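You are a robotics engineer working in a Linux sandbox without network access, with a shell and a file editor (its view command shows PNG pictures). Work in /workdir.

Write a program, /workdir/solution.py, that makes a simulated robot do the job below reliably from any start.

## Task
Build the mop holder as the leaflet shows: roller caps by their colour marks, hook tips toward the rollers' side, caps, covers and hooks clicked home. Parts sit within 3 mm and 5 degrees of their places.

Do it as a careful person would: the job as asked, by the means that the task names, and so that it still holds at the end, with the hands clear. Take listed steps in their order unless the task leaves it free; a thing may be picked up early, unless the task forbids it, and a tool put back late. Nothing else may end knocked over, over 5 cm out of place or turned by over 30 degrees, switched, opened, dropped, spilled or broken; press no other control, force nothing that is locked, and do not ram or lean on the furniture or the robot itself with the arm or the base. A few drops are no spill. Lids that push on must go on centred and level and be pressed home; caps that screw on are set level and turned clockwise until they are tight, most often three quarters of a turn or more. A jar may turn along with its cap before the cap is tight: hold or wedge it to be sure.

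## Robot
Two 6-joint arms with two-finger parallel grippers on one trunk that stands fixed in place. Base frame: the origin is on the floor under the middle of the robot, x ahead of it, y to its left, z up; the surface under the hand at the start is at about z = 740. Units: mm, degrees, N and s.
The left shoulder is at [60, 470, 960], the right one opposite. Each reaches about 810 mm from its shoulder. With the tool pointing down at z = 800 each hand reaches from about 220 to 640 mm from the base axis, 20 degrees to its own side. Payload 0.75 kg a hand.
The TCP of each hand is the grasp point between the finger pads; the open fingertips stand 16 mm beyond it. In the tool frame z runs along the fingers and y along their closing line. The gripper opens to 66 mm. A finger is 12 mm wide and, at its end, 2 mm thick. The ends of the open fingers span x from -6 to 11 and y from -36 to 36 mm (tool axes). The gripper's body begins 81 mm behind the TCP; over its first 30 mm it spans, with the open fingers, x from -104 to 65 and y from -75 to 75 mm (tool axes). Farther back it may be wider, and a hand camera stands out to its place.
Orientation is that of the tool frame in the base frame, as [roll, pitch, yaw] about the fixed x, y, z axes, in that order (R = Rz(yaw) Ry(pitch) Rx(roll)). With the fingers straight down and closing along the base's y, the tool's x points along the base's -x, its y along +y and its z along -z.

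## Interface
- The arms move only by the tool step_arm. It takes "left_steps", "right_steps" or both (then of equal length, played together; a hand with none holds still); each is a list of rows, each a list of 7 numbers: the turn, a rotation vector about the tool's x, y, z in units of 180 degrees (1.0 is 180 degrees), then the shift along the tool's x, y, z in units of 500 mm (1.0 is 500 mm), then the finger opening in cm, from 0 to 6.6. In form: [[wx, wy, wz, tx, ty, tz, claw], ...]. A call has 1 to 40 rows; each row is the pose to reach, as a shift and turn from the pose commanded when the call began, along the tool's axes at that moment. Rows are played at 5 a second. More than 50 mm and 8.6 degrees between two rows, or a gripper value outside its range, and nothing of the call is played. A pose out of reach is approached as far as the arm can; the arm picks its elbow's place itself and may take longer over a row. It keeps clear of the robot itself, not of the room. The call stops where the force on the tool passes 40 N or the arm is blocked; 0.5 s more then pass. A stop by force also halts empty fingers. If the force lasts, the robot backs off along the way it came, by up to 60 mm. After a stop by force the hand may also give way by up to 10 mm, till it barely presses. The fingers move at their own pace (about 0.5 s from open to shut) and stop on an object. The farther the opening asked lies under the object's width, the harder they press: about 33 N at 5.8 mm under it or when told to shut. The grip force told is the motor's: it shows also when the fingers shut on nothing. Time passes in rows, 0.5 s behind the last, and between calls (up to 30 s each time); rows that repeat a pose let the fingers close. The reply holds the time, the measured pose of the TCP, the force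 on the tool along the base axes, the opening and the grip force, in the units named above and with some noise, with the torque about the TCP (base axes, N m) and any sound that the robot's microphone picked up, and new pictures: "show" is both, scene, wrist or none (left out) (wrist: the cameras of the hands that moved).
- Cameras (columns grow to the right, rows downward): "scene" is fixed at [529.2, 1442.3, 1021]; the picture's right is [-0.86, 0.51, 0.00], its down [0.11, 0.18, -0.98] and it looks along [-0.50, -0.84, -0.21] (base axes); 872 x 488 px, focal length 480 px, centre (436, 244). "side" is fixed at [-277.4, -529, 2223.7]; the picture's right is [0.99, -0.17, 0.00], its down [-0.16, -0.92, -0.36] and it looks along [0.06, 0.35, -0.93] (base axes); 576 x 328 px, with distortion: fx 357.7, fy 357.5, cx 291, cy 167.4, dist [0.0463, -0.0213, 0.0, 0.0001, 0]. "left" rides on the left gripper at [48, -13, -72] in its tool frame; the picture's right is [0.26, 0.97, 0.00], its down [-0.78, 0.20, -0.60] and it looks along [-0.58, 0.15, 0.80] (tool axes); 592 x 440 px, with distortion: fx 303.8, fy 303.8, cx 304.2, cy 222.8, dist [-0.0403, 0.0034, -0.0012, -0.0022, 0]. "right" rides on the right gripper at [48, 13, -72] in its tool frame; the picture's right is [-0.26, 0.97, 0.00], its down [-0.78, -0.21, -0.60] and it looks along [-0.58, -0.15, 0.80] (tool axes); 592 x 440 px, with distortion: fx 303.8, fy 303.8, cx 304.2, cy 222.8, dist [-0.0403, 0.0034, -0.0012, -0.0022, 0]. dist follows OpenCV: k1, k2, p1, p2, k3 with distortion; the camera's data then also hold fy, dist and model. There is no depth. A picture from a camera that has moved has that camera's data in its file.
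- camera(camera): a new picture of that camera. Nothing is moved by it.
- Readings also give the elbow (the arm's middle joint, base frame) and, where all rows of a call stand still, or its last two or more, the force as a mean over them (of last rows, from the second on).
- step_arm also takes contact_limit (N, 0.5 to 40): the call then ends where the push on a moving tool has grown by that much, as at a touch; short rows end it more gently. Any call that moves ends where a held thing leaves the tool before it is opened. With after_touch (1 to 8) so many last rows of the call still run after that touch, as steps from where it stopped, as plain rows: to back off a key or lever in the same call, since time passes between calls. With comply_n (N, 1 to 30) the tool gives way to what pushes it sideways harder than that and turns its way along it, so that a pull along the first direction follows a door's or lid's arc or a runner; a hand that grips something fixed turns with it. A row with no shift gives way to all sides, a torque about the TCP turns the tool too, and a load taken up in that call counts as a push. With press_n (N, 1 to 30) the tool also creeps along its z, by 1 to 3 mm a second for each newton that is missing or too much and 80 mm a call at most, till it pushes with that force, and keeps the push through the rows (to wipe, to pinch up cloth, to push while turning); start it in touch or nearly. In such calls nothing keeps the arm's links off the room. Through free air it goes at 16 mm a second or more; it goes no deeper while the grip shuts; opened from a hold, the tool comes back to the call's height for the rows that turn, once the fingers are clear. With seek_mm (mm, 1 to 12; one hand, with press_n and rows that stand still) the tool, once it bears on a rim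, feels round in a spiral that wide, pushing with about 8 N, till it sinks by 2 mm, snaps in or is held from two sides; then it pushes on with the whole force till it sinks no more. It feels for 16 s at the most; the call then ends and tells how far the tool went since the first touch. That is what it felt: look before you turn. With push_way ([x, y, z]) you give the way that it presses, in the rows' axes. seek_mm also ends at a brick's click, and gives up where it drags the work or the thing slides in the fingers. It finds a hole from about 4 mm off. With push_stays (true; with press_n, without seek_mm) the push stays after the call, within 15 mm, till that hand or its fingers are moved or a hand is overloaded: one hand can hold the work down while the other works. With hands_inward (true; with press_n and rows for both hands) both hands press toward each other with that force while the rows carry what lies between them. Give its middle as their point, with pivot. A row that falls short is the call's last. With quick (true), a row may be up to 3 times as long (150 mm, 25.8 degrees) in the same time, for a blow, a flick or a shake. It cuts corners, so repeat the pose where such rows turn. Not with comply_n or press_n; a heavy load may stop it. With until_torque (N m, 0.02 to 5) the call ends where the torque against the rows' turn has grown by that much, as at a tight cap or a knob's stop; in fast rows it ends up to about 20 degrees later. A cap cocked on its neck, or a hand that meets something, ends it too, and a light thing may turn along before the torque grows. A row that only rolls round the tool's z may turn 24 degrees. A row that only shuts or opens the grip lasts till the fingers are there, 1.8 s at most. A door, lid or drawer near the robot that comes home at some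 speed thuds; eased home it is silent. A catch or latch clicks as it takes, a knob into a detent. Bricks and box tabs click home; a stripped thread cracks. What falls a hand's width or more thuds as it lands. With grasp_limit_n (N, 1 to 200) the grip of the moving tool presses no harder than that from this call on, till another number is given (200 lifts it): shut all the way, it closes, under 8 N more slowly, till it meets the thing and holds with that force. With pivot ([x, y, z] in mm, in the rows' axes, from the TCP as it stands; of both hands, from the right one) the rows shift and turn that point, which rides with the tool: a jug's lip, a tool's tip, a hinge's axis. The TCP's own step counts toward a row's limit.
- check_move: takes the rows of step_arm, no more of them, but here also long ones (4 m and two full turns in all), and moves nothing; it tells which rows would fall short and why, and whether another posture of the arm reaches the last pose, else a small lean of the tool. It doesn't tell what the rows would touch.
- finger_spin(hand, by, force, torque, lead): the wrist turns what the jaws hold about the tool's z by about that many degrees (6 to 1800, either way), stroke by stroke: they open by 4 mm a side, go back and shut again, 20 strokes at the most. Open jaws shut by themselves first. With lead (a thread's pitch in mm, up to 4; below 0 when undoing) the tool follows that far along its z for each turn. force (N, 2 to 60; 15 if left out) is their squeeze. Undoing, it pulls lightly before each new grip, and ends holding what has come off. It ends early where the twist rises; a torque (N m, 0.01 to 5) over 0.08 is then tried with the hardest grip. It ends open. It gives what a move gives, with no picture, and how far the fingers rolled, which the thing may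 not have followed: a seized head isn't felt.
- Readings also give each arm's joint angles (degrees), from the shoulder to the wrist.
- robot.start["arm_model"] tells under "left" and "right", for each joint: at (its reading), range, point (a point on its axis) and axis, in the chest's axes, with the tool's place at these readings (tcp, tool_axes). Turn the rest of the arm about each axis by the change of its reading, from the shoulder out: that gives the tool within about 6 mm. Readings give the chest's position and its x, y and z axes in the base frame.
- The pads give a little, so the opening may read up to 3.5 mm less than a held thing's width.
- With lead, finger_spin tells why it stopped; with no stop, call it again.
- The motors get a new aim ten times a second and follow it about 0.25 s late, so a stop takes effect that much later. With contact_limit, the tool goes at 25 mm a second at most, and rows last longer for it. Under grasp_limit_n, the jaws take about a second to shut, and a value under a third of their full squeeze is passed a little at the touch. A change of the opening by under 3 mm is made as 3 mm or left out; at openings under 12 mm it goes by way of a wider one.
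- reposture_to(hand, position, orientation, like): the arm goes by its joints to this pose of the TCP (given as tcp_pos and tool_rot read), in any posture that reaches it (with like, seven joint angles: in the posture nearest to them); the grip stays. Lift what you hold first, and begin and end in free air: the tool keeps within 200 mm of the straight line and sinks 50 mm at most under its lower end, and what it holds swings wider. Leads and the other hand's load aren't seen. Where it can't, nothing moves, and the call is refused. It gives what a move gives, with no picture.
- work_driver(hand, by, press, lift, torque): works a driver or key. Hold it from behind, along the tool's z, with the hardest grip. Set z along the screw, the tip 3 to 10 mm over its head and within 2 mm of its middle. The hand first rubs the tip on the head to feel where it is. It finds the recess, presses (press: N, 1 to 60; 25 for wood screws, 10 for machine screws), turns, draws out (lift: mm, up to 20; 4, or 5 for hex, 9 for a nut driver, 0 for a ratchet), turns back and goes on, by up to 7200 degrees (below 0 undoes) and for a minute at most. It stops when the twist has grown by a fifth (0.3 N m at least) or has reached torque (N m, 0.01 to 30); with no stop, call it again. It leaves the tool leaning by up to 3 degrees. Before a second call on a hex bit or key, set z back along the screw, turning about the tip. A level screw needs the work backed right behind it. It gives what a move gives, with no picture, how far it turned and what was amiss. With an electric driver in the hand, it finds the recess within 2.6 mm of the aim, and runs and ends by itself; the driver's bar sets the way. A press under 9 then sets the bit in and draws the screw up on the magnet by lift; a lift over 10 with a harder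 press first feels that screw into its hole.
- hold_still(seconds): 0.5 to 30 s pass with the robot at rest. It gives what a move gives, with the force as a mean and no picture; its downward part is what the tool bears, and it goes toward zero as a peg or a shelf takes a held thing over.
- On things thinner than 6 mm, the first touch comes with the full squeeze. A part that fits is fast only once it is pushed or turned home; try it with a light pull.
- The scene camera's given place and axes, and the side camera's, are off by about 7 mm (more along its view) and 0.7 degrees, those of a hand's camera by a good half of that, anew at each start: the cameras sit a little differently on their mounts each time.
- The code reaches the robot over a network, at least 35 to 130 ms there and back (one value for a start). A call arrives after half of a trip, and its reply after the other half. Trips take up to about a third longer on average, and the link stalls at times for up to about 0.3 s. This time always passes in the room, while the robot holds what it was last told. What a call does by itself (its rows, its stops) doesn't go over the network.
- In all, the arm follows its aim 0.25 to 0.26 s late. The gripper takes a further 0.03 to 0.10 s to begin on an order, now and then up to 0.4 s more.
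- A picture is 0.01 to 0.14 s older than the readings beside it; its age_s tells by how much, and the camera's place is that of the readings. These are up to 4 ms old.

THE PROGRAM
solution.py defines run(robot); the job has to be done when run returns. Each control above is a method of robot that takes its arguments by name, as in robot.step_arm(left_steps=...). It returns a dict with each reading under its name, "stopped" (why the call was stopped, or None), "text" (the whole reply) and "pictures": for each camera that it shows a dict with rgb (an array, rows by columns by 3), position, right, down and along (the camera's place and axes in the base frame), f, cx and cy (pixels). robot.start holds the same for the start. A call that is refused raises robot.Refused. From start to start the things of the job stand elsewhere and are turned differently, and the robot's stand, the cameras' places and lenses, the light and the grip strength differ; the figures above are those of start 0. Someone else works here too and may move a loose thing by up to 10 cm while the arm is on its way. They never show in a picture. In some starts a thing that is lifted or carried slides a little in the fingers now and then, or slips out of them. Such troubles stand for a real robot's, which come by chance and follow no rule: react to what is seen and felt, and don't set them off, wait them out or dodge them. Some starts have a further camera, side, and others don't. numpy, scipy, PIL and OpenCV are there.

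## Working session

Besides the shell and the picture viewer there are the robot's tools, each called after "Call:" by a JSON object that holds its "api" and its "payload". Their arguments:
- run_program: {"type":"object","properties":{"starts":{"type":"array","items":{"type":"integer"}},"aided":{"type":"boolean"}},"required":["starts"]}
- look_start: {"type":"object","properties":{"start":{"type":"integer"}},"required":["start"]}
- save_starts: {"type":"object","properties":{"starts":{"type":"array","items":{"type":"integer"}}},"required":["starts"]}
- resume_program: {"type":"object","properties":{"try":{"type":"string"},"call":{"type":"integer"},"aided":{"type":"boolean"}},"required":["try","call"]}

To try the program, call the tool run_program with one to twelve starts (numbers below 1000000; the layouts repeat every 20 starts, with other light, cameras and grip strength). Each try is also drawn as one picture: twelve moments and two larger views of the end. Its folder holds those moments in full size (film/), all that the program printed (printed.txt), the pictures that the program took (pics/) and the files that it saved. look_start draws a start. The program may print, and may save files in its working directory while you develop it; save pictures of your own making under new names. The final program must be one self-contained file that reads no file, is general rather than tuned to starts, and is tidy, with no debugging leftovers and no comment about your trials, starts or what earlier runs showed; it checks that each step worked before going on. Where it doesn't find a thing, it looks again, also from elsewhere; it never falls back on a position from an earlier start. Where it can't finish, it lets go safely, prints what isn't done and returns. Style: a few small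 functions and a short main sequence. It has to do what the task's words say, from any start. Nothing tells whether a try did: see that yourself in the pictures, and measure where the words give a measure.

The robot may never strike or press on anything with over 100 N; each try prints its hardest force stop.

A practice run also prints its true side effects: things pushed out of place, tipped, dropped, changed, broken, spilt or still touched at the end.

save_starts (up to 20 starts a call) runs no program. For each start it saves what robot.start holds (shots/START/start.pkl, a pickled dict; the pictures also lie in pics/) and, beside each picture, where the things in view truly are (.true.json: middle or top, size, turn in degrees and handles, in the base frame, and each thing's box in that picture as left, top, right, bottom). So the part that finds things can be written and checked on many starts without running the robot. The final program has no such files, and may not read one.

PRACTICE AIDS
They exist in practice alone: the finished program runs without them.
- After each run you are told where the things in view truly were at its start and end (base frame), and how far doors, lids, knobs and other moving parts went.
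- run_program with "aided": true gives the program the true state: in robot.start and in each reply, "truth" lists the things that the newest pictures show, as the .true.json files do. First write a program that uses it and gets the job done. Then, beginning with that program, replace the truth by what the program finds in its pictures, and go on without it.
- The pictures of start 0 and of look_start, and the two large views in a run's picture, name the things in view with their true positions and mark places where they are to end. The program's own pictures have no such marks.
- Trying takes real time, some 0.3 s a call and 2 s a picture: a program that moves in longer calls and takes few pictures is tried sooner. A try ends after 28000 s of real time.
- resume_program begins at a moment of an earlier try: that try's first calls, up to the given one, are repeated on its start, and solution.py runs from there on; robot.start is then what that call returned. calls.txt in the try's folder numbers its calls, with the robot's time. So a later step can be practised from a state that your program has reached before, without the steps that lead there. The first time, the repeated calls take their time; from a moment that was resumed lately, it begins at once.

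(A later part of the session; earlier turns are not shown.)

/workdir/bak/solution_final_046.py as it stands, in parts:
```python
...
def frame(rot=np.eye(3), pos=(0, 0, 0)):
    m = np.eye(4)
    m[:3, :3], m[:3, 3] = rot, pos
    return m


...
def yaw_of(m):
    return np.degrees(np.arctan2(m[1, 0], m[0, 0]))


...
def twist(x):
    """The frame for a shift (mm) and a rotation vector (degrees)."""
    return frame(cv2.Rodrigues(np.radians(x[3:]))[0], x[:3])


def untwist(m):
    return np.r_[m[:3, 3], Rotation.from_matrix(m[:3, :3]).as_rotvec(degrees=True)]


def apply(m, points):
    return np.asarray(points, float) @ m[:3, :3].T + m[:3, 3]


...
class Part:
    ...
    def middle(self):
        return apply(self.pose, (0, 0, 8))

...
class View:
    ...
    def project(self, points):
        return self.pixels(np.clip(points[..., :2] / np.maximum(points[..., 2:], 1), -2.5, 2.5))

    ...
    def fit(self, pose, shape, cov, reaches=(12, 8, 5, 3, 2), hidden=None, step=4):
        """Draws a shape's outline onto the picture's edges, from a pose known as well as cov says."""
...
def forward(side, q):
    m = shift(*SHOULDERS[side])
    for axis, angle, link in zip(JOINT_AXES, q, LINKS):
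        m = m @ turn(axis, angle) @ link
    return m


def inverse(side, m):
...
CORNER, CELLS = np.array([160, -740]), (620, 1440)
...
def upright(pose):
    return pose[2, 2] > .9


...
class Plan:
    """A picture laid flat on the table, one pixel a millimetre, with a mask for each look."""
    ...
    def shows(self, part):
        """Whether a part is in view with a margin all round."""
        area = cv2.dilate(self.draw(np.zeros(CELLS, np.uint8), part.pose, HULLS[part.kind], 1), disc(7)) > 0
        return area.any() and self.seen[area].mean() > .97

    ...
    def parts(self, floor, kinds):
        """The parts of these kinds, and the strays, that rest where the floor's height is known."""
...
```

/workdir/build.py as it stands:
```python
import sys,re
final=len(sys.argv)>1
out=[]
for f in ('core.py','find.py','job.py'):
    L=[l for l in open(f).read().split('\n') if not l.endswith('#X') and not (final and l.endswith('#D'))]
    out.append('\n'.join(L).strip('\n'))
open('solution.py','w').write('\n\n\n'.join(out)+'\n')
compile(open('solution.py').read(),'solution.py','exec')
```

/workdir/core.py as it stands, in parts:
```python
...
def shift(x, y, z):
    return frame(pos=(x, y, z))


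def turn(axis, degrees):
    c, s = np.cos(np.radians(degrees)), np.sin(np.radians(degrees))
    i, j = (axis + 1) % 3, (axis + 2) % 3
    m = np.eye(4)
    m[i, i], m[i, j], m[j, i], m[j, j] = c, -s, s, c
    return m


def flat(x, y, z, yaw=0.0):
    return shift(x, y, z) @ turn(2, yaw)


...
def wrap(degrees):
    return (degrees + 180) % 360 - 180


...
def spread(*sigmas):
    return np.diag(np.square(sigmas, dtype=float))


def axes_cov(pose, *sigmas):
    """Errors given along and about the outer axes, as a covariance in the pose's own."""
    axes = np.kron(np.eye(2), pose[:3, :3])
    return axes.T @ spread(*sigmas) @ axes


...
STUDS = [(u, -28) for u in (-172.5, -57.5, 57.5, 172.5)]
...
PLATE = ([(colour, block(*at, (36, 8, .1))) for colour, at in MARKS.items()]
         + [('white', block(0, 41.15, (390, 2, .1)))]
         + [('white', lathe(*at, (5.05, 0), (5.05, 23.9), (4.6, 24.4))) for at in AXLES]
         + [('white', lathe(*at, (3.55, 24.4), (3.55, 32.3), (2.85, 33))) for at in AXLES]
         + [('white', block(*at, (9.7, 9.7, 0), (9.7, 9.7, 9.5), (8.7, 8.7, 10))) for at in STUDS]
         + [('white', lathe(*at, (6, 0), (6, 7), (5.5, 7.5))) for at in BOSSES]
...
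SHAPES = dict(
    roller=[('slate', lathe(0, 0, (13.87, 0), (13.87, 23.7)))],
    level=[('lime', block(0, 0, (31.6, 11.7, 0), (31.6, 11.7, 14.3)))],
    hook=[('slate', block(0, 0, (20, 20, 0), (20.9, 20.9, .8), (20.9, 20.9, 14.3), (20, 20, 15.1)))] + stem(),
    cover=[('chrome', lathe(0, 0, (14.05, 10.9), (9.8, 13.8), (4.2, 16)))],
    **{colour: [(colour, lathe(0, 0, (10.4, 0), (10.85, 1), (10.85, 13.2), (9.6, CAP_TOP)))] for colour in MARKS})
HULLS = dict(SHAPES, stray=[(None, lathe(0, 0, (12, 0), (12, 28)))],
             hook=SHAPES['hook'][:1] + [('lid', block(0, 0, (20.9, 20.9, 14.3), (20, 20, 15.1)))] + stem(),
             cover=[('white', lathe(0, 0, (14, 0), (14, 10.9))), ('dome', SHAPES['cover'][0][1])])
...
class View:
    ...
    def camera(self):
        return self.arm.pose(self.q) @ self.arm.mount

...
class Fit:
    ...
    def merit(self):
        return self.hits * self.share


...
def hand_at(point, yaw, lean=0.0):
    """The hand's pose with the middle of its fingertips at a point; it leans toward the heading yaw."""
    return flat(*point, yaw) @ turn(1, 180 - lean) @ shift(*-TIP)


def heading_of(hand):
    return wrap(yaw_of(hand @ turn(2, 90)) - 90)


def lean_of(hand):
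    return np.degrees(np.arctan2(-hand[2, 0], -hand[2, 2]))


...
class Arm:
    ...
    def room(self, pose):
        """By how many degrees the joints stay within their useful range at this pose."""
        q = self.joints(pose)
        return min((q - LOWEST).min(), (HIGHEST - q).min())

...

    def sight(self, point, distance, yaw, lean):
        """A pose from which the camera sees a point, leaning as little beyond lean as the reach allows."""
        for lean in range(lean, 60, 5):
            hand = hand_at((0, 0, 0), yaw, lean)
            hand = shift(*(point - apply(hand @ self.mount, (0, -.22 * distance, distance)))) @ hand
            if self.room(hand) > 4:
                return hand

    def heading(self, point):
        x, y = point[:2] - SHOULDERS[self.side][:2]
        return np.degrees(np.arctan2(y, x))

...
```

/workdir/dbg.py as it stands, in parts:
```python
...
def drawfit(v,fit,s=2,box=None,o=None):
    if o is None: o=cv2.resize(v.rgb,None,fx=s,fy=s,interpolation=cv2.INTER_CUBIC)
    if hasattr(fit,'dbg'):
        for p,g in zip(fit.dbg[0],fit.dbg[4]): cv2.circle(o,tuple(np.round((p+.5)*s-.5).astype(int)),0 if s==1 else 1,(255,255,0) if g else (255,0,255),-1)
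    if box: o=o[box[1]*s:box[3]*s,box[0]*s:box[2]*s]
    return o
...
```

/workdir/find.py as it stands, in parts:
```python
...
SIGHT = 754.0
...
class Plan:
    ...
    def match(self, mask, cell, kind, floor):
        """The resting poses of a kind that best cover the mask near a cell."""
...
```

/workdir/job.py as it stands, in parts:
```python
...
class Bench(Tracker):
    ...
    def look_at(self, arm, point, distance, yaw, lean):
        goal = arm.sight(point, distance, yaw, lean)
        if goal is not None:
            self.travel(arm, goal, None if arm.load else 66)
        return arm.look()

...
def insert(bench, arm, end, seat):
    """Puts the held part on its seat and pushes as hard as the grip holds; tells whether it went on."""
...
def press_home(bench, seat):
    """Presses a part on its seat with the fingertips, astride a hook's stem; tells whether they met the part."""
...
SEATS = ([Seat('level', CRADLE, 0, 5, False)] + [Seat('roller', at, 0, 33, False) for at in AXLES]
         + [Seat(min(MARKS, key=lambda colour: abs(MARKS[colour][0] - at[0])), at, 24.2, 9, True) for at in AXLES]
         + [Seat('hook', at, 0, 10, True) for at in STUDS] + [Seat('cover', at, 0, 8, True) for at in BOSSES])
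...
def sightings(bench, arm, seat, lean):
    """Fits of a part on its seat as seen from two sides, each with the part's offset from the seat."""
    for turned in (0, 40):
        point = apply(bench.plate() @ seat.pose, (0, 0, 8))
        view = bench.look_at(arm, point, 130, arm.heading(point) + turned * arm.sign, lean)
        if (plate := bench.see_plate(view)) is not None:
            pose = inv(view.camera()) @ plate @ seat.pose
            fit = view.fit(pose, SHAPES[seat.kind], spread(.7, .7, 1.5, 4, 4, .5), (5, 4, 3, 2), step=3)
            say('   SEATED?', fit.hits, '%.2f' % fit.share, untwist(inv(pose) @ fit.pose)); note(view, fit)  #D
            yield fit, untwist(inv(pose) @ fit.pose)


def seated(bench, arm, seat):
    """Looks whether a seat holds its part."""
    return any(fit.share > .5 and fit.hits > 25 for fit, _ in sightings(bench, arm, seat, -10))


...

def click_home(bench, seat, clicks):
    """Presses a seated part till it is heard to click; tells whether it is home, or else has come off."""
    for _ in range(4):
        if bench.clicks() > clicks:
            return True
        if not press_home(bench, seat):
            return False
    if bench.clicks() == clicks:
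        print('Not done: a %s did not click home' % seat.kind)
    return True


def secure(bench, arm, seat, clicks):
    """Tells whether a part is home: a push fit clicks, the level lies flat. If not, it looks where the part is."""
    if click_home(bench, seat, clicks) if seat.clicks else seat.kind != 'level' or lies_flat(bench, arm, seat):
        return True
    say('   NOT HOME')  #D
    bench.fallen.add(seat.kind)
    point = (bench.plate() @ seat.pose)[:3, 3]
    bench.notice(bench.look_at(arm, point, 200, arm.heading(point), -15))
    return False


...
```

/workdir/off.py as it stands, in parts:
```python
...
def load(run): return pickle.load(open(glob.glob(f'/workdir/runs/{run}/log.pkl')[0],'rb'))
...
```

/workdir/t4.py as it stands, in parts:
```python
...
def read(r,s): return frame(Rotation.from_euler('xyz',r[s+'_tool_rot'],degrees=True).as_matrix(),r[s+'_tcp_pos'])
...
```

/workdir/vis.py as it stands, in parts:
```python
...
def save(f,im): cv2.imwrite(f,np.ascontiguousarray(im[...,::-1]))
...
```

Call:
{"api": "run_program", "payload": {"starts": [2011]}}

```text
start 2011: the program ran to its end; ended at 1236 s after 936 calls; force stops 0; side effects: none; picture: runs/047_start2011/film.png
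truly, at the start (base frame, mm): mop holder plate middle [435.0, -35.0, 763.0], turned -84.0 degrees; rubber roller middle [302.0, 397.0, 756.0], turned -26.0 degrees; rubber roller middle [313.0, 335.0, 756.0], turned 92.0 degrees; rubber roller middle [344.0, 273.0, 756.0], turned 117.0 degrees; rubber roller middle [404.0, 388.0, 756.0], turned -24.0 degrees; rubber roller middle [373.0, 337.0, 756.0], turned 92.0 degrees; rubber roller middle [405.0, 284.0, 756.0], turned -175.0 degrees; spirit level middle [384.0, -309.0, 751.0], turned -20.0 degrees; red roller cap middle [512.0, 391.0, 752.0], turned 92.0 degrees; red roller cap middle [452.0, 389.0, 752.0], turned 92.0 degrees; blue roller cap middle [497.0, 243.0, 748.0], turned -38.0 degrees; blue roller cap middle [455.0, 289.0, 752.0], turned 92.0 degrees; green roller cap middle [513.0, 341.0, 752.0], turned 92.0 degrees; green roller cap middle [453.0, 339.0, 752.0], turned 92.0 degrees; cloth hook middle [296.0, -335.0, 766.0], turned -84.0 degrees; cloth hook middle [296.0, -415.0, 766.0], turned -100.0 degrees
truly, at the end (base frame, mm): mop holder plate middle [374.0, -12.0, 763.0], turned -92.0 degrees; rubber roller middle [383.0, -102.0, 764.0], turned 33.0 degrees; rubber roller middle [385.0, -38.0, 764.0], turned 166.0 degrees; rubber roller middle [386.0, 12.0, 764.0], turned 161.0 degrees; rubber roller middle [388.0, 77.0, 764.0], turned -66.0 degrees; rubber roller middle [381.0, -153.0, 764.0], turned 35.0 degrees; rubber roller middle [390.0, 127.0, 764.0], turned 177.0 degrees; red roller cap middle [390.0, 127.0, 784.0], turned 61.0 degrees; red roller cap middle [388.0, 77.0, 784.0], turned 60.0 degrees; blue roller cap middle [385.0, -38.0, 784.0], turned 170.0 degrees; blue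 roller cap middle [386.0, 12.0, 784.0], turned 60.0 degrees; green roller cap middle [383.0, -103.0, 784.0], turned 106.0 degrees; green roller cap middle [382.0, -153.0, 784.0], turned 16.0 degrees; cloth hook middle [352.0, 161.0, 774.0], turned -91.0 degrees; cloth hook middle [349.0, 46.0, 774.0], turned -93.0 degrees; cloth hook middle [345.0, -69.0, 774.0], turned -92.0 degrees
```

```bash
cd /workdir && cp bak/solution_final_046.py solution.py && grep -v "      lower\|      push\|   plate" runs/047_start2011/log.txt | awk '/^ *[0-9]+ hook/{f=1} f' | head -60 | cut -c1-220; echo; grep "sees" runs/047_start2011/log.txt | head -10 | cut -c1-250
```

```text
 598 hook [-172.5  -28. ] right cost 33.1 from [ 292.5 -334.3  744.2] to [283.   0. 740.]  lean 10.0 10.0 yaw 92.6 90.0
 600    sees ho(295,-333)84/97 ho_(311,-358)72/93
 607    pick [ 0.7 -0.6 -0.1] 
 608    excess 1.5
 611    in hand 88 0.81 0.67 0.49 0.14 0.37 0.36 0.48 [ 0.6  0.2 -0.7  0.1  0.  -0. ] 
 620    down -0.9
 624    sees ho(282,0)99/96
 624 hook [-172.5  -28. ] left cost 3.8 from [282.6  -0.6 740.1] to [346.4 160.9 752. ] FINAL lean 9.9 10.0 yaw -90.2 -92.0
 628    sees ho(282,1)99/97
 634    pick [ 0.5 -1.7  1.4] 
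 635    excess 1.2
 638    in hand 115 0.74 0.95 0.33 0.34 0.53 0.45 0.52 [-1.6 -0.   1.3 -0.1  0.2  0. ] SLID
 656    heard snap
 661    RESULT hook ok
 661 hook [-57.5 -28. ] right cost 12.7 from [ 293.1 -413.8  744.2] to [342.1  47.  752. ] FINAL lean 25.0 25.0 yaw 80.1 87.9
 664    sees ho(295,-412)88/97 st(308,-362)0/0? st(319,-346)0/0?
 668    pick [ 0.6 -0.2  0.9] 
 669    excess 1.5
 672    in hand 104 0.85 0.70 0.27 0.24 0.38 0.42 0.44 [ 0.2  0.  -1.   0.  -0.  -0. ] 
 685    heard snap
 690    RESULT hook ok
 690 hook [ 57.5 -28. ] right cost 43.1 from [ 309.6 -350.6  754.5] to [ 403.  -340.   747.1]  lean -30.0 42.0 yaw -77.7 -60.0
 694    sees ho_(342,-494)81/98 ho_(310,-358)82/98
 699    pick [0.6 0.2 1.1] 
 700    excess 1.5
 703    in hand 103 0.86 0.61 0.23 0.13 0.54 0.27 0.27 [ 1.   0.3 -1.   0.1 -0.4 -0.1] 
 710    down 1.1
 714    sees ho(403,-338)98/93? co(466,-346)90/84
 714 hook [ 57.5 -28. ] right cost 5.9 from [ 403. -340.  744.] to [341.5 -69.3 752. ] FINAL lean 10.0 10.0 yaw -60.0 88.6
 717    sees ho(402,-338)99/96 co(416,-415)93/99
 721    pick [ 0.2 -0.  -0.1] 
 722    excess 1.2
 725    in hand 83 0.80 0.82 0.17 0.18 0.39 0.38 0.49 [-0.4  0.1  0.4 -0.1 -0.3  0. ] 
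 738    heard snap
 743    RESULT hook ok
 743 hook [172.5 -28. ] right cost 156.9 from [ 349.5 -498.4  750.5] to [ 406.  -340.   754.5]  lean -10.0 -10.0 yaw -29.0 151.0
 745    sees ho_(342,-495)76/98
 748    pick [0.3 0.  0.3] 
 749    excess 1.2
 752    in hand 109 0.80 0.86 0.43 0.35 0.52 0.30 0.32 [ 0.3 -0.1 -0.6 -0.   0.3 -0. ] 
 760    down 0.8
 764    sees ho_(413,-343)90/96 co(464,-345)99/93 co(415,-415)87/75?
 764 hook [172.5 -28. ] right cost 42.2 from [ 406.4 -339.9  755.1] to [ 405.  -340.   747.1]  lean 42.0 -30.0 yaw 151.8 150.0
 767    sees ho_(413,-343)86/94 co(417,-414)82/87? co(464,-344)85/97
 771    pick [ 0.3 -0.3 -0.4] 
 772    excess 1.5
 775    in hand 81 0.99 0.72 0.41 0.41 0.46 0.49 0.71 [ 0.1  0.2 -1.   0.  -0.4  0. ] 
 781    down 2.1
 785    sees ho(406,-340)97/97 co(417,-416)97/97 co(465,-346)90/89
 785 hook [172.5 -28. ] right cost 5.6 from [ 406.8 -340.8  744.9] to [ 339.  -184.5  752. ] FINAL lean 10.0 10.0 yaw -26.0 88.8
 789    sees ho(405,-339)99/97 co(465,-345)89/77
 792    pick [-0.5  0.5  0.8] 
 793    excess 1.2
 796    in hand 82 0.80 0.83 0.19 0.21 0.38 0.36 0.48 [-1.   0.1  0.8 -0.1 -0.4  0.1] 
 834    PRESS HOME right 1.0 lean 0.0
 837    heard snap
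 842    RESULT hook ok
 842 cover [-205.   12.] right cost 20.7 from [ 465.4 -345.7  744.2] to [283.   0. 740.]  lean 4.9 5.0 yaw 15.0 60.0
 844    sees co(416,-414)97/96? co(465,-345)95/89
 848    pick [-0.5 -0.7  0.6] 

  62    sees ro(294,397)81/95 ro(307,335)99/97 ro(338,273)88/97 ro(367,337)99/92 ro(399,284)99/94 bl(490,244)99/93 bl(448,290)99/89 gr(506,342)99/92 gr(446,340)99/96
  64    sees ro(399,283)97/97? re(445,389)97/96 re(505,392)99/98 bl(491,243)99/98 bl(449,289)99/95 gr(507,341)96/95 gr(447,339)87/93 st(403,379)0/0?
  66    sees ro(399,282)96/93? ro(397,386)97/91? re(445,389)99/99 re(505,391)99/98 bl(449,288)99/94 gr(447,338)99/97 gr(507,341)99/98
  68    sees ro(295,396)78/97 ro(307,334)99/98 ro(367,336)99/95 ro(397,388)99/94 re(445,390)99/98 re(505,392)99/97 bl(449,290)99/94 gr(506,342)99/95 gr(447,340)99/97 st(490,248)0/0?
  70    sees le(382,-307)99/96 ho(293,-414)99/93 ho_(309,-359)87/97 ho_(340,-496)76/98 ho(293,-334)79/97 co(461,-346)87/87
  72    sees le(382,-307)91/96 co(414,-414)85/97 co(462,-345)95/94
  74    sees le(381,-306)99/96 co(413,-414)86/94
  76    sees ho(292,-334)76/96 ho_(340,-495)73/94 ho_(309,-358)81/76? ho(293,-413)97/97 co(412,-414)94/93 co(460,-345)92/92
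  78    sees le(382,-307)99/96 ho_(309,-358)71/95 co(462,-346)88/80
 109    sees ro(327,366)93/64 ro(399,284)96/97 ro(397,389)93/54? bl(448,291)99/91 gr(446,340)97/94 gr(505,343)78/75? st(332,281)0/0? st(478,250)0/0?
```

```bash
cd /workdir && cat > solution.py <<'E'
def run(robot):
    s = robot.start
    print(s['right_tcp_pos'], s['right_tool_rot'], s['right_gripper_width'], s['right_joint angles'])
    r = robot.camera(camera='right')
    print([(t['name'], t.get('centre'), t.get('turn'), t.get('tilt')) for t in r.get('truth', []) if 'hook' in t['name']])
E
```

```text
(no output)
```

Call:
{"api": "resume_program", "payload": {"try": "046_start2011", "call": 678, "aided": true}}

```text
start 2011: the program ran to its end; ended at 899 s after 1 calls; force stops 0; side effects: none; picture: runs/048_start2011/film.png
truly, at the start (base frame, mm): mop holder plate middle [435.0, -35.0, 763.0], turned -84.0 degrees; rubber roller middle [302.0, 397.0, 756.0], turned -26.0 degrees; rubber roller middle [313.0, 335.0, 756.0], turned 92.0 degrees; rubber roller middle [344.0, 273.0, 756.0], turned 117.0 degrees; rubber roller middle [404.0, 388.0, 756.0], turned -24.0 degrees; rubber roller middle [373.0, 337.0, 756.0], turned 92.0 degrees; rubber roller middle [405.0, 284.0, 756.0], turned -175.0 degrees; spirit level middle [384.0, -309.0, 751.0], turned -20.0 degrees; red roller cap middle [512.0, 391.0, 752.0], turned 92.0 degrees; red roller cap middle [452.0, 389.0, 752.0], turned 92.0 degrees; blue roller cap middle [497.0, 243.0, 748.0], turned -38.0 degrees; blue roller cap middle [455.0, 289.0, 752.0], turned 92.0 degrees; green roller cap middle [513.0, 341.0, 752.0], turned 92.0 degrees; green roller cap middle [453.0, 339.0, 752.0], turned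 92.0 degrees; cloth hook middle [296.0, -335.0, 766.0], turned -84.0 degrees; cloth hook middle [296.0, -415.0, 766.0], turned -100.0 degrees
truly, at the end (base frame, mm): mop holder plate middle [366.0, -10.0, 763.0], turned -92.0 degrees; rubber roller middle [373.0, -151.0, 764.0], turned 17.0 degrees; rubber roller middle [375.0, -101.0, 764.0], turned 30.0 degrees; rubber roller middle [379.0, 14.0, 764.0], turned 160.0 degrees; rubber roller middle [377.0, -36.0, 764.0], turned 19.0 degrees; rubber roller middle [383.0, 130.0, 764.0], turned 75.0 degrees; rubber roller middle [382.0, 80.0, 764.0], turned 153.0 degrees; red roller cap middle [382.0, 79.0, 784.0], turned 45.0 degrees; red roller cap middle [384.0, 129.0, 784.0], turned 59.0 degrees; blue roller cap middle [377.0, -36.0, 784.0], turned 170.0 degrees; blue roller cap middle [379.0, 14.0, 784.0], turned 45.0 degrees; green roller cap middle [375.0, -101.0, 784.0], turned 106.0 degrees; green roller cap middle [373.0, -151.0, 784.0], turned 15.0 degrees; cloth hook middle [346.0, 163.0, 774.0], turned -92.0 degrees; cloth hook middle [296.0, -415.0, 766.0], turned -100.0 degrees; cloth hook middle [313.0, -373.0, 755.0], turned -91.0 degrees
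[295.5, -413.9, 795.5] [-179.3, 9.4, -10.3] 29.0 [10.2, 9.8, 0.0, 137.6, 5.9, 41.3, -164.3]
[('cloth hook', [346.0, 163.0, 774.0], None, 0), ('cloth hook', [296.0, -415.0, 766.0], None, 0)]
```

```bash
cd /workdir && cp bak/solution_final_046.py solution.py && cat > /tmp/re11.py <<'E'
import sys; sys.path.insert(0,'/workdir')
import json, os
from job import *
from off import *
S=load('047_start2011')[1]
def cam(js): return twist(untwist(frame(np.c_[js['right'],js['down'],js['along']],js['position'])))
def files(run): return sorted(glob.glob(f'/workdir/runs/{run}/pics/*.png'),key=lambda f:int(os.path.basename(f).split('_')[0]))
M0={}; LAST={}
for side in ('left','right'):
    P=[p for k,p in S if p['side']==side]; LAST[side]=P[-1]; p=P[3]
    rgb=cv2.imdecode(p['rgb'],1) if p['rgb'].ndim<3 else p['rgb']
    for f in files('047_start2011')[:40]:
        if side in f and np.array_equal(cv2.imread(f)[...,::-1],rgb):
            M0[side]=inv(forward(side,p['q']))@cam(json.load(open(f[:-3]+'json')))
def view(name,opening=66,run='046_start2011'):
    side=name.split('_')[1]; f=f'/workdir/runs/{run}/pics/{name}'; js=json.load(open(f+'.json')); p=LAST[side]
    a=object.__new__(Arm); a.side=side; a.mount=p['mount']; a.errors=p['errors']; a.cast=p['cast']; a.width=opening; a.load=None
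    a.q=inverse(side,cam(js)@inv(M0[side])); js['rgb']=cv2.imread(f+'.png')[...,::-1].copy()
    return a.view(js)
if __name__=='__main__':
    print(M0.keys())
    names=[os.path.basename(f)[:-4] for f in files('046_start2011')]
    floor=np.zeros(CELLS,np.float32); floor[90:190,270:380]=744
    for n in names:
        if 'right' not in n or int(n.split('_')[0])>735: continue
        v=view(n); uv=v.project(apply(inv(v.camera()),[(293,-414,752)]))[0]
        if not (0<uv[0]<592 and 0<uv[1]<440) or v.camera()[2,3]>1080 or apply(inv(v.camera()),(293,-414,752))[2]<0: continue
        plan=Plan(v)
        for p in plan.parts(floor,['hook']):
            if norm(p.middle()[:2]-(293,-414))<20:
                e=v.camera()[:3,3]-p.middle()
                print(n,uv,p.kind,upright(p.pose),'yaw %.0f share %.2f fill %.2f'%(yaw_of(p.pose),p.fit.share,p.fill),'shows',plan.shows(p) if p.kind!='stray' else '', 'slant %.0f dist %.0f'%(np.degrees(np.arccos(e[2]/norm(e))),norm(e)))
E
python3 /tmp/re11.py
```

```text
dict_keys(['left', 'right'])
086_right [180.6 109.9] hook True yaw -100 share 1.00 fill 0.95 shows True slant 26 dist 279
093_right [330.  109.6] hook True yaw -100 share 0.98 fill 0.97 shows True slant 2 dist 253
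120_right [ 44.  144.1] hook True yaw -99 share 0.98 fill 0.65 shows True slant 45 dist 353
728_right [266.7  19.5] hook True yaw -10 share 0.90 fill 0.70 shows True slant 7 dist 247
```

```bash
cd /workdir && cat > /tmp/re11b.py <<'E'
import sys; sys.path.insert(0,'/tmp')
from re11 import *
v=view('740_right',21.5); a=v.arm
out=[]
for lean in (10,):
    grip=hand_at((0,0,8),180,lean)@shift(0,0,3.5)
    for g in (0,180):
        held=inv(hand_at((0,0,8),g,lean)@shift(0,0,3.5))
        print('grip yaw',g,'tip in tool',held[:3,1])
    held=inv(hand_at((0,0,8),0,lean)@shift(0,0,3.5))
    for dz in (0,1.5,-1.5):
      row=[]
      for ang in (0,90,180,270):
        guess=held@shift(0,0,dz)@turn(2,ang)
        f=v.fit(inv(a.mount)@guess,HULLS['hook'],axes_cov(guess,1.2,.4,.6,.3,.4,.3),(6,4,3,2),step=3)
        row.append('%d/%.2f'%(f.hits,f.share))
        if dz==0: out.append(drawfit(v,f,3,(240,110,380,290)))
      print(dz,row)
save('/workdir/v/a.png',(255*(np.hstack(out)/255.)**.7).astype(np.uint8))
# on the seat
T=object.__new__(Tracker)
for n in ('762_right','765_left','781_left','797_left'):
    v=view(n); best=None
    for p in [(368,-12,-92),(370,-18,-92),(362,-10,-92)]:
        f=v.fit(inv(v.camera())@flat(*p[:2],752,p[2]),PLATE,spread(8,8,3,1,1,2),(24,16,10,6,4,3,2))
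        if best is None or f.merit()>best.merit(): best=f
    for st in STUDS[:2]:
        row=[]
        for ang in (0,90,180,270):
            pose=best.pose@flat(*st,0,ang)
            f=v.fit(pose,HULLS['hook'],spread(.7,.7,1.5,4,4,.5),(5,4,3,2),step=3); g=v.fit(pose,SHAPES['hook'],spread(.7,.7,1.5,4,4,.5),(5,4,3,2),step=3)
            row.append('%d/%.2f (%.2f)'%(f.hits,f.share,g.share))
        print(n,'%.2f'%best.share,st,row)
E
python3 /tmp/re11b.py
```

```text
grip yaw 0 tip in tool [-0.  1. -0.]
grip yaw 180 tip in tool [-0. -1.  0.]
0 ['50/0.43', '56/0.66', '49/0.45', '47/0.39']
1.5 ['55/0.48', '63/0.75', '51/0.46', '50/0.41']
-1.5 ['46/0.40', '51/0.60', '52/0.48', '48/0.41']
762_right 0.33 (-172.5, -28) ['61/0.82 (0.92)', '36/0.49 (0.57)', '45/0.58 (0.62)', '33/0.55 (0.72)']
762_right 0.33 (-57.5, -28) ['48/0.44 (0.51)', '59/0.50 (0.57)', '42/0.46 (0.53)', '54/0.59 (0.73)']
765_left 0.59 (-172.5, -28) ['79/0.62 (0.78)', '38/0.29 (0.39)', '51/0.41 (0.44)', '51/0.45 (0.49)']
765_left 0.59 (-57.5, -28) ['48/0.46 (0.36)', '48/0.46 (0.37)', '46/0.55 (0.52)', '62/0.64 (0.53)']
781_left 0.56 (-172.5, -28) ['76/0.70 (0.85)', '50/0.45 (0.45)', '48/0.44 (0.43)', '39/0.44 (0.60)']
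781_left 0.56 (-57.5, -28) ['39/0.45 (0.58)', '40/0.50 (0.45)', '37/0.53 (0.52)', '49/0.64 (0.61)']
797_left 0.56 (-172.5, -28) ['73/0.66 (0.79)', '47/0.42 (0.45)', '44/0.40 (0.40)', '47/0.55 (0.55)']
797_left 0.56 (-57.5, -28) ['33/0.41 (0.47)', '32/0.41 (0.43)', '32/0.44 (0.61)', '37/0.47 (0.57)']
```

View /workdir/v/a.png

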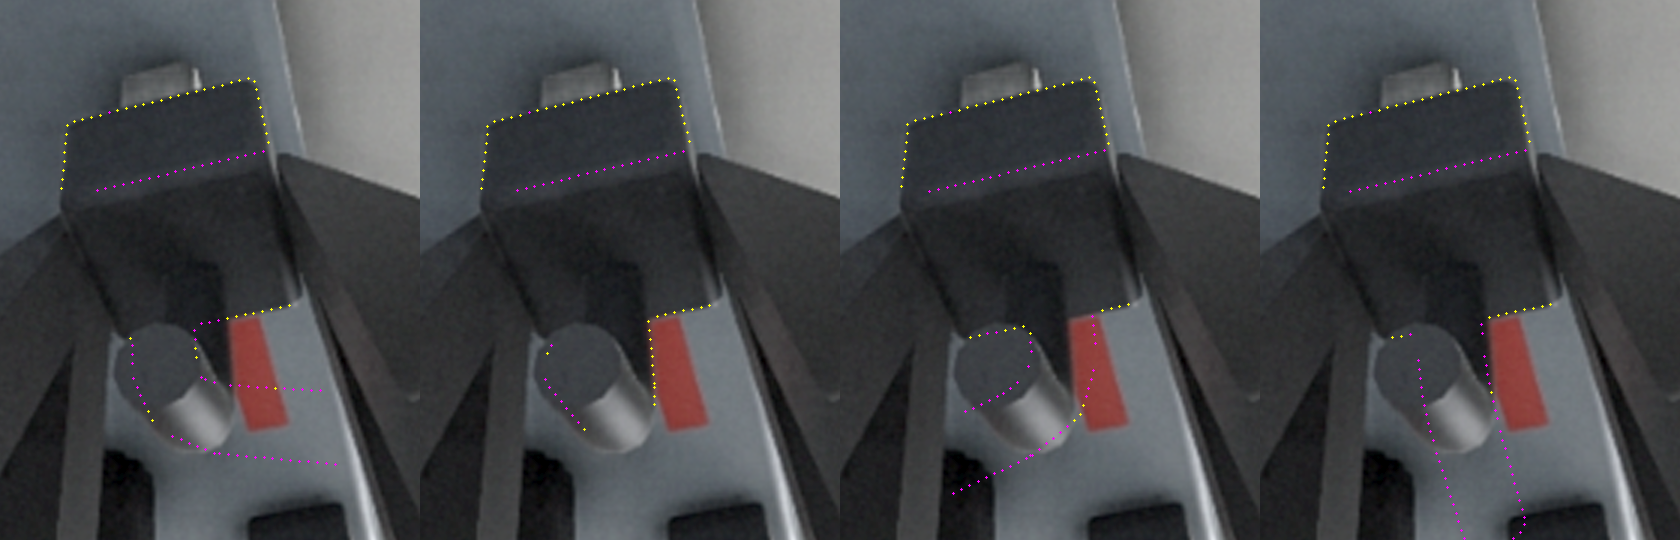

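```bash
cd /workdir && python3 - <<'E'
import glob,re,collections,numpy as np
H=[];P=collections.Counter();oth=[]
for d in sorted(glob.glob('runs/0[234]*_start*')):
    try: L=open(d+'/log.txt').read().split('\n')
    except: continue
    cur=None;n=0
    for l in L:
        m=re.match(r' *\d+ (hook|cover|red|blue|green|roller|level) \[',l)
        if m: cur=(m[1],'FINAL' in l); n=0
        if 'in hand' in l and cur:
            s=[float(x) for x in re.findall(r' (\d\.\d\d)',l.split('[')[0])]
            if cur[0]=='hook' and len(s)==7: H.append((cur[1],max(s[:4]),max(s[4:]),d[5:],l.split()[0]))
        if 'PRESS HOME' in l: n+=1
        if 'RESULT' in l and n: P[cur[0],n]+=1; n=0
print(sorted(P.items()))
for fin in (True,False):
    h=[x for x in H if x[0]==fin]; a=np.array([x[1:3] for x in h])
    print(fin,len(h),np.percentile(a[:,0],[0,1,2,5,10,50]),np.percentile(a[:,0]-a[:,1],[0,1,2,5,10,50]).round(2).tolist())
    print(sorted([x[1:] for x in h if x[1]<.66 or x[1]-x[2]<.1])[:30])
E
```

```text
[(('blue', 1), 11), (('cover', 1), 4), (('green', 1), 8), (('hook', 1), 17), (('hook', 4), 1), (('red', 1), 9)]
True 279 [0.24   0.29   0.3756 0.595  0.728  0.82  ] [-0.18, -0.02, 0.08, 0.11, 0.15, 0.3]
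[(0.24, 0.08, '031_start208', '620'), (0.25, 0.17, '030_start135', '1450'), (0.29, 0.16, '030_start135', '1454'), (0.29, 0.37, '030_start135', '1452'), (0.35, 0.53, '035_start934', '899'), (0.37, 0.55, '035_start934', '897'), (0.38, 0.23, '030_start141', '991'), (0.41, 0.18, '030_start141', '1023'), (0.45, 0.26, '030_start141', '1005'), (0.47, 0.21, '030_start135', '1456'), (0.53, 0.5, '030_start135', '1458'), (0.54, 0.17, '033_start420', '692'), (0.54, 0.46, '030_start141', '800'), (0.55, 0.18, '033_start420', '673'), (0.6, 0.47, '033_start507', '680'), (0.61, 0.28, '030_start141', '858'), (0.61, 0.33, '030_start135', '1064'), (0.62, 0.42, '030_start141', '1054'), (0.63, 0.38, '030_start141', '968'), (0.7, 0.7, '029_start114', '911'), (0.72, 0.65, '030_start135', '1187'), (0.77, 0.69, '031_start213', '737'), (0.83, 0.74, '033_start486', '591'), (0.83, 0.75, '029_start114', '642'), (0.89, 0.79, '029_start114', '881')]
False 280 [0.4    0.629  0.6974 0.77   0.8    0.87  ] [0.04, 0.1, 0.13, 0.17, 0.2, 0.33]
[(0.4, 0.2, '033_start594', '877'), (0.49, 0.45, '035_start934', '736'), (0.55, 0.49, '029_start118', '863'), (0.65, 0.43, '033_start549', '644'), (0.66, 0.58, '032_start318', '825')]
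```

```bash
cd /workdir && python3 - <<'E'
s=open('core.py').read()
old=s[s.index('    def sight(self'):s.index('    def heading(self')]
new='''    def sight(self, point, distance, yaw, lean):
        """A pose from which the camera sees a point; it leans further, or turns, only as far as the reach demands."""
        for yaw, lean in product(yaw + np.linspace(0, wrap(self.heading(point) - yaw), 4), range(lean, 60, 5)):
            hand = hand_at((0, 0, 0), yaw, lean)
            hand = shift(*(point - apply(hand @ self.mount, (0, -.22 * distance, distance)))) @ hand
            if self.room(hand) > 4:
                return hand

'''
s=s.replace(old,new); open('core.py','w').write(s)
s=open('job.py').read()
s=s.replace('''            fit = view.fit(pose, SHAPES[seat.kind], spread(.7, .7, 1.5, 4, 4, .5), (5, 4, 3, 2), step=3)
''','''            fits = [view.fit(pose @ turn(2, angle), SHAPES[seat.kind], spread(.7, .7, 1.5, 4, 4, .5), (5, 4, 3, 2),
                             step=3) for angle in range(0, 360, 90 if seat.kind == 'hook' else 360)]
            fit = max(fits, key=lambda fit: fit.share)
''')
s=s.replace("""say('   SEATED?', fit.hits, '%.2f' % fit.share,""","""say('   SEATED?', fit.hits, *['%.2f' % f.share for f in fits],""")
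s=s.replace('''    """Looks whether a seat holds its part."""
    return any(fit.share > .5 and fit.hits > 25 for fit, _ in sightings(bench, arm, seat, -10))
''','''    """Looks whether a seat holds its part, the right way round."""
    return any(fit.share > .5 and fit.hits > 25 and abs(offset[5]) < 20
               for fit, offset in sightings(bench, arm, seat, 10 if seat.kind == 'hook' else -10))
''')
s=s.replace('''def click_home(bench, seat, clicks):
    """Presses a seated part till it is heard to click; tells whether it is home, or else has come off."""
''','''def click_home(bench, arm, seat, clicks):
    """Presses a seated part till it is heard to click; tells False if it has come off or faces the wrong way."""
''')
s=s.replace('''        if not press_home(bench, seat):
            return False
''','''        if (seat.kind == 'hook' and not seated(bench, arm, seat)) or not press_home(bench, seat):
            return False
''')
s=s.replace("if click_home(bench, seat, clicks) if seat.clicks else","if click_home(bench, arm, seat, clicks) if seat.clicks else")
s=s.replace('''        goal = arm.sight(point, distance, yaw, lean)
''','''        goal = arm.sight(point, distance, yaw, lean)
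        if goal is None or abs(wrap(heading_of(goal) - yaw)) > 1: say('   SIGHT', point, distance, yaw, lean, None if goal is None else (heading_of(goal), lean_of(goal)))  #D
''')
open('job.py','w').write(s)
E
cat > /tmp/wrong.py <<'E'


import copy
real_choose, real_press, WRONG, SOFT = choose, press, {}, []


def choose(bench, seat):
    hooks = [s for s in SEATS if s.kind == 'hook']
    if not WRONG:
        k = int(abs(bench.arms[0].robot.start['right_tcp_pos'][2]) * 10) % 4
        WRONG.update({id(s): a for s, a in zip(hooks, np.roll([90, 180, 270, 0], k))}, on=1)
    if id(seat) in WRONG:
        fake = copy.copy(seat)
        fake.pose = seat.pose @ turn(2, WRONG[id(seat)])
        move = real_choose(bench, fake)
        if move.final:
            say('LABEL wrong', WRONG[id(seat)], 'cost', move.cost)
            if WRONG.pop(id(seat)) == 0:
                SOFT.append(1)
        return move
    return real_choose(bench, seat)


def press(arm, forces):
    if SOFT and arm.load:
        SOFT.clear()
        forces = ()
    return real_press(arm, forces)
E
python3 - <<'E'
import sys; sys.path.insert(0,'/workdir'); sys.path.insert(0,'/tmp')
from re11 import *
a=view('728_right').arm
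for pt in [(293,-414,752),(250,-440,752),(230,-380,752),(600,-100,752),(640,-500,752)]:
    print(pt,[(y,None if (h:=a.sight(np.array(pt,float),150,y,10)) is None else (round(heading_of(h)),round(lean_of(h)))) for y in (170,-100,-150,80,0)])
E
cat runs/*/printed.txt | grep -c "click"; grep -l "click" runs/*/printed.txt; python3 build.py && cat /tmp/wrong.py >> solution.py && python3 -c "import solution"
```

```text
(293, -414, 752) [(170, (170, 10)), (-100, (-100, 10)), (-150, (-95, 10)), (80, (80, 10)), (0, (0, 10))]
(250, -440, 752) [(170, (116, 10)), (-100, (-100, 10)), (-150, (-150, 10)), (80, (80, 10)), (0, None)]
(230, -380, 752) [(170, (170, 10)), (-100, (-100, 10)), (-150, (-91, 10)), (80, (80, 10)), (0, None)]
(600, -100, 752) [(170, (80, 20)), (-100, (-10, 25)), (-150, (34, 15)), (80, (80, 20)), (0, (0, 20))]
(640, -500, 752) [(170, (55, 10)), (-100, (-68, 10)), (-150, (-52, 10)), (80, (80, 10)), (0, (0, 10))]
9
runs/019_start1/printed.txt
runs/019_start2/printed.txt
runs/019_start3/printed.txt
runs/019_start7/printed.txt
runs/030_start135/printed.txt
runs/030_start141/printed.txt
runs/046_start2011/printed.txt
```

Call:
{"api": "run_program", "payload": {"starts": [2011,2004,2009,2006], "aided": true}}

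```text
start 2011: the program ran to its end; ended at 1926 s after 1261 calls; force stops 7, the hardest at 50 N; side effects: none; picture: runs/049_start2011/film.png
truly, at the start (base frame, mm): mop holder plate middle [435.0, -35.0, 763.0], turned -84.0 degrees; rubber roller middle [302.0, 397.0, 756.0], turned -26.0 degrees; rubber roller middle [313.0, 335.0, 756.0], turned 92.0 degrees; rubber roller middle [344.0, 273.0, 756.0], turned 117.0 degrees; rubber roller middle [404.0, 388.0, 756.0], turned -24.0 degrees; rubber roller middle [373.0, 337.0, 756.0], turned 92.0 degrees; rubber roller middle [405.0, 284.0, 756.0], turned -175.0 degrees; spirit level middle [384.0, -309.0, 751.0], turned -20.0 degrees; red roller cap middle [512.0, 391.0, 752.0], turned 92.0 degrees; red roller cap middle [452.0, 389.0, 752.0], turned 92.0 degrees; blue roller cap middle [497.0, 243.0, 748.0], turned -38.0 degrees; blue roller cap middle [455.0, 289.0, 752.0], turned 92.0 degrees; green roller cap middle [513.0, 341.0, 752.0], turned 92.0 degrees; green roller cap middle [453.0, 339.0, 752.0], turned 92.0 degrees; cloth hook middle [296.0, -335.0, 766.0], turned -84.0 degrees; cloth hook middle [296.0, -415.0, 766.0], turned -100.0 degrees
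truly, at the end (base frame, mm): mop holder plate middle [339.0, 83.0, 763.0], turned -90.0 degrees; rubber roller middle [350.0, -58.0, 764.0], turned 34.0 degrees; rubber roller middle [350.0, -8.0, 764.0], turned 32.0 degrees; rubber roller middle [351.0, 107.0, 764.0], turned 162.0 degrees; rubber roller middle [351.0, 57.0, 764.0], turned 20.0 degrees; rubber roller middle [351.0, 222.0, 764.0], turned 77.0 degrees; rubber roller middle [351.0, 172.0, 764.0], turned 155.0 degrees; red roller cap middle [351.0, 173.0, 784.0], turned 61.0 degrees; red roller cap middle [351.0, 223.0, 784.0], turned 57.0 degrees; blue roller cap middle [351.0, 58.0, 784.0], turned 171.0 degrees; blue roller cap middle [351.0, 108.0, 784.0], turned 61.0 degrees; green roller cap middle [350.0, -7.0, 784.0], turned 108.0 degrees; green roller cap middle [350.0, -57.0, 784.0], turned 17.0 degrees; cloth hook middle [309.0, 255.0, 774.0], turned 92.0 degrees; cloth hook middle [308.0, 179.0, 763.0], turned 167.0 degrees; cloth hook middle [345.0, 257.0, 774.0], turned -96.0 degrees
Not done, as no hook could be mounted: hook, hook, hook, hook, cover, cover

start 2004: the program ran to its end; ended at 2305 s after 1589 calls; force stops 3, the hardest at 44 N; side effects: none; picture: runs/049_start2004/film.png
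truly, at the start (base frame, mm): mop holder plate middle [553.0, -15.0, 763.0], turned 89.0 degrees; rubber roller middle [362.0, 371.0, 756.0], turned 172.0 degrees; rubber roller middle [380.0, 322.0, 756.0], turned 95.0 degrees; rubber roller middle [385.0, 272.0, 756.0], turned 95.0 degrees; rubber roller middle [436.0, 377.0, 756.0], turned 95.0 degrees; rubber roller middle [452.0, 328.0, 756.0], turned 57.0 degrees; rubber roller middle [445.0, 278.0, 756.0], turned 95.0 degrees; spirit level middle [376.0, -481.0, 747.0], turned -19.0 degrees; red roller cap middle [575.0, 390.0, 752.0], turned 95.0 degrees; red roller cap middle [515.0, 384.0, 752.0], turned 95.0 degrees; blue roller cap middle [626.0, 325.0, 752.0], turned -54.0 degrees; blue roller cap middle [524.0, 285.0, 752.0], turned 95.0 degrees; green roller cap middle [580.0, 340.0, 752.0], turned 95.0 degrees; green roller cap middle [542.0, 334.0, 752.0], turned 162.0 degrees; cloth hook middle [396.0, -335.0, 766.0], turned -84.0 degrees; cloth hook middle [396.0, -415.0, 766.0], turned -100.0 degrees
truly, at the end (base frame, mm): mop holder plate middle [527.0, 137.0, 763.0], turned 117.0 degrees; rubber roller middle [453.0, 256.0, 764.0], turned 168.0 degrees; rubber roller middle [476.0, 211.0, 764.0], turned 61.0 degrees; rubber roller middle [505.0, 154.0, 764.0], turned 47.0 degrees; rubber roller middle [527.0, 109.0, 764.0], turned -27.0 degrees; rubber roller middle [556.0, 51.0, 764.0], turned 24.0 degrees; rubber roller middle [579.0, 6.0, 764.0], turned 63.0 degrees; spirit level middle [479.0, 177.0, 759.0], turned -63.0 degrees; red roller cap middle [579.0, 6.0, 784.0], turned 29.0 degrees; red roller cap middle [557.0, 51.0, 784.0], turned 62.0 degrees; blue roller cap middle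 [527.0, 109.0, 784.0], turned -87.0 degrees; blue roller cap middle [505.0, 154.0, 784.0], turned 91.0 degrees; green roller cap middle [453.0, 256.0, 784.0], turned 92.0 degrees; green roller cap middle [476.0, 212.0, 784.0], turned 159.0 degrees; cloth hook middle [629.0, -4.0, 775.0], turned 29.0 degrees; cloth hook middle [602.0, -25.0, 774.0], turned 119.0 degrees
Not done, as no hook was found within reach: hook, hook, hook, hook, cover, cover

start 2009: the program ran to its end; ended at 2497 s after 1736 calls; force stops 2, the hardest at 40 N; side effects: rack cover on the floor; picture: runs/049_start2009/film.png
truly, at the start (base frame, mm): mop holder plate middle [533.0, -82.0, 763.0], turned -97.0 degrees; rubber roller middle [326.0, 337.0, 756.0], turned 91.0 degrees; rubber roller middle [326.0, 287.0, 756.0], turned 91.0 degrees; rubber roller middle [327.0, 237.0, 756.0], turned 91.0 degrees; rubber roller middle [394.0, 330.0, 756.0], turned -169.0 degrees; rubber roller middle [388.0, 269.0, 756.0], turned -18.0 degrees; rubber roller middle [361.0, 174.0, 752.0], turned -14.0 degrees; spirit level middle [529.0, -464.0, 751.0], turned 63.0 degrees; red roller cap middle [526.0, 339.0, 752.0], turned 91.0 degrees; red roller cap middle [466.0, 338.0, 752.0], turned 91.0 degrees; blue roller cap middle [569.0, 255.0, 752.0], turned 135.0 degrees; blue roller cap middle [494.0, 185.0, 748.0], turned 54.0 degrees; green roller cap middle [526.0, 289.0, 752.0], turned 91.0 degrees; green roller cap middle [466.0, 288.0, 752.0], turned 91.0 degrees; cloth hook middle [369.0, -389.0, 755.0], turned 39.0 degrees; cloth hook middle [352.0, -535.0, 751.0], turned -168.0 degrees
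truly, at the end (base frame, mm): mop holder plate middle [456.0, -296.0, 763.0], turned -95.0 degrees; rubber roller middle [454.0, -436.0, 764.0], turned 9.0 degrees; rubber roller middle [459.0, -386.0, 764.0], turned 40.0 degrees; rubber roller middle [465.0, -322.0, 764.0], turned -50.0 degrees; rubber roller middle [481.0, -158.0, 764.0], turned 155.0 degrees; rubber roller middle [470.0, -272.0, 764.0], turned -113.0 degrees; rubber roller middle [476.0, -207.0, 764.0], turned -5.0 degrees; spirit level middle [474.0, -355.0, 759.0], turned 85.0 degrees; red roller cap middle [476.0, -207.0, 784.0], turned 55.0 degrees; red roller cap middle [481.0, -158.0, 784.0], turned 56.0 degrees; blue roller cap middle [465.0, -322.0, 784.0], turned 84.0 degrees; blue roller cap middle [470.0, -272.0, 784.0], turned -41.0 degrees; green roller cap middle [459.0, -387.0, 784.0], turned 25.0 degrees; green roller cap middle [455.0, -436.0, 784.0], turned 10.0 degrees; cloth hook middle [446.0, -122.0, 774.0], turned -96.0 degrees; cloth hook middle [339.0, -698.0, 751.0], turned -91.0 degrees
Not done, as no hook was found within reach: hook, hook, cover, cover

start 2006: the program ran to its end; ended at 2092 s after 1485 calls; force stops 0; side effects: none; picture: runs/049_start2006/film.png
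truly, at the start (base frame, mm): mop holder plate middle [441.0, 31.0, 763.0], turned 91.0 degrees; rubber roller middle [307.0, 440.0, 756.0], turned 84.0 degrees; rubber roller middle [302.0, 390.0, 756.0], turned 84.0 degrees; rubber roller middle [297.0, 340.0, 756.0], turned 84.0 degrees; rubber roller middle [367.0, 434.0, 756.0], turned 84.0 degrees; rubber roller middle [362.0, 384.0, 756.0], turned 84.0 degrees; rubber roller middle [357.0, 334.0, 756.0], turned 84.0 degrees; spirit level middle [482.0, -291.0, 751.0], turned 18.0 degrees; red roller cap middle [463.0, 428.0, 752.0], turned -18.0 degrees; red roller cap middle [411.0, 422.0, 752.0], turned -91.0 degrees; blue roller cap middle [496.0, 321.0, 752.0], turned 84.0 degrees; blue roller cap middle [437.0, 327.0, 752.0], turned 84.0 degrees; green roller cap middle [543.0, 372.0, 752.0], turned -76.0 degrees; green roller cap middle [441.0, 376.0, 752.0], turned 84.0 degrees; cloth hook middle [310.0, -261.0, 755.0], turned 178.0 degrees; cloth hook middle [304.0, -342.0, 755.0], turned 167.0 degrees
truly, at the end (base frame, mm): mop holder plate middle [355.0, -27.0, 763.0], turned 87.0 degrees; rubber roller middle [348.0, 64.0, 764.0], turned 21.0 degrees; rubber roller middle [345.0, -1.0, 764.0], turned 84.0 degrees; rubber roller middle [342.0, -51.0, 764.0], turned 96.0 degrees; rubber roller middle [339.0, -116.0, 764.0], turned 143.0 degrees; rubber roller middle [336.0, -166.0, 764.0], turned 157.0 degrees; red roller cap middle [339.0, -116.0, 784.0], turned 69.0 degrees; red roller cap middle [336.0, -166.0, 784.0], turned -78.0 degrees; blue roller cap middle [342.0, -51.0, 784.0], turned 37.0 degrees; blue roller cap middle [345.0, -1.0, 784.0], turned 51.0 degrees; green roller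 cap middle [348.0, 64.0, 784.0], turned -110.0 degrees; green roller cap middle [350.0, 114.0, 784.0], turned 51.0 degrees; cloth hook middle [374.0, -24.0, 763.0], turned -71.0 degrees; cloth hook middle [381.0, -49.0, 772.0], turned 91.0 degrees; cloth hook middle [373.0, -200.0, 774.0], turned 87.0 degrees; cloth hook middle [380.0, -93.0, 778.0], turned 177.0 degrees
Not done, as no hook was found within reach: hook, hook, hook, cover, cover
```

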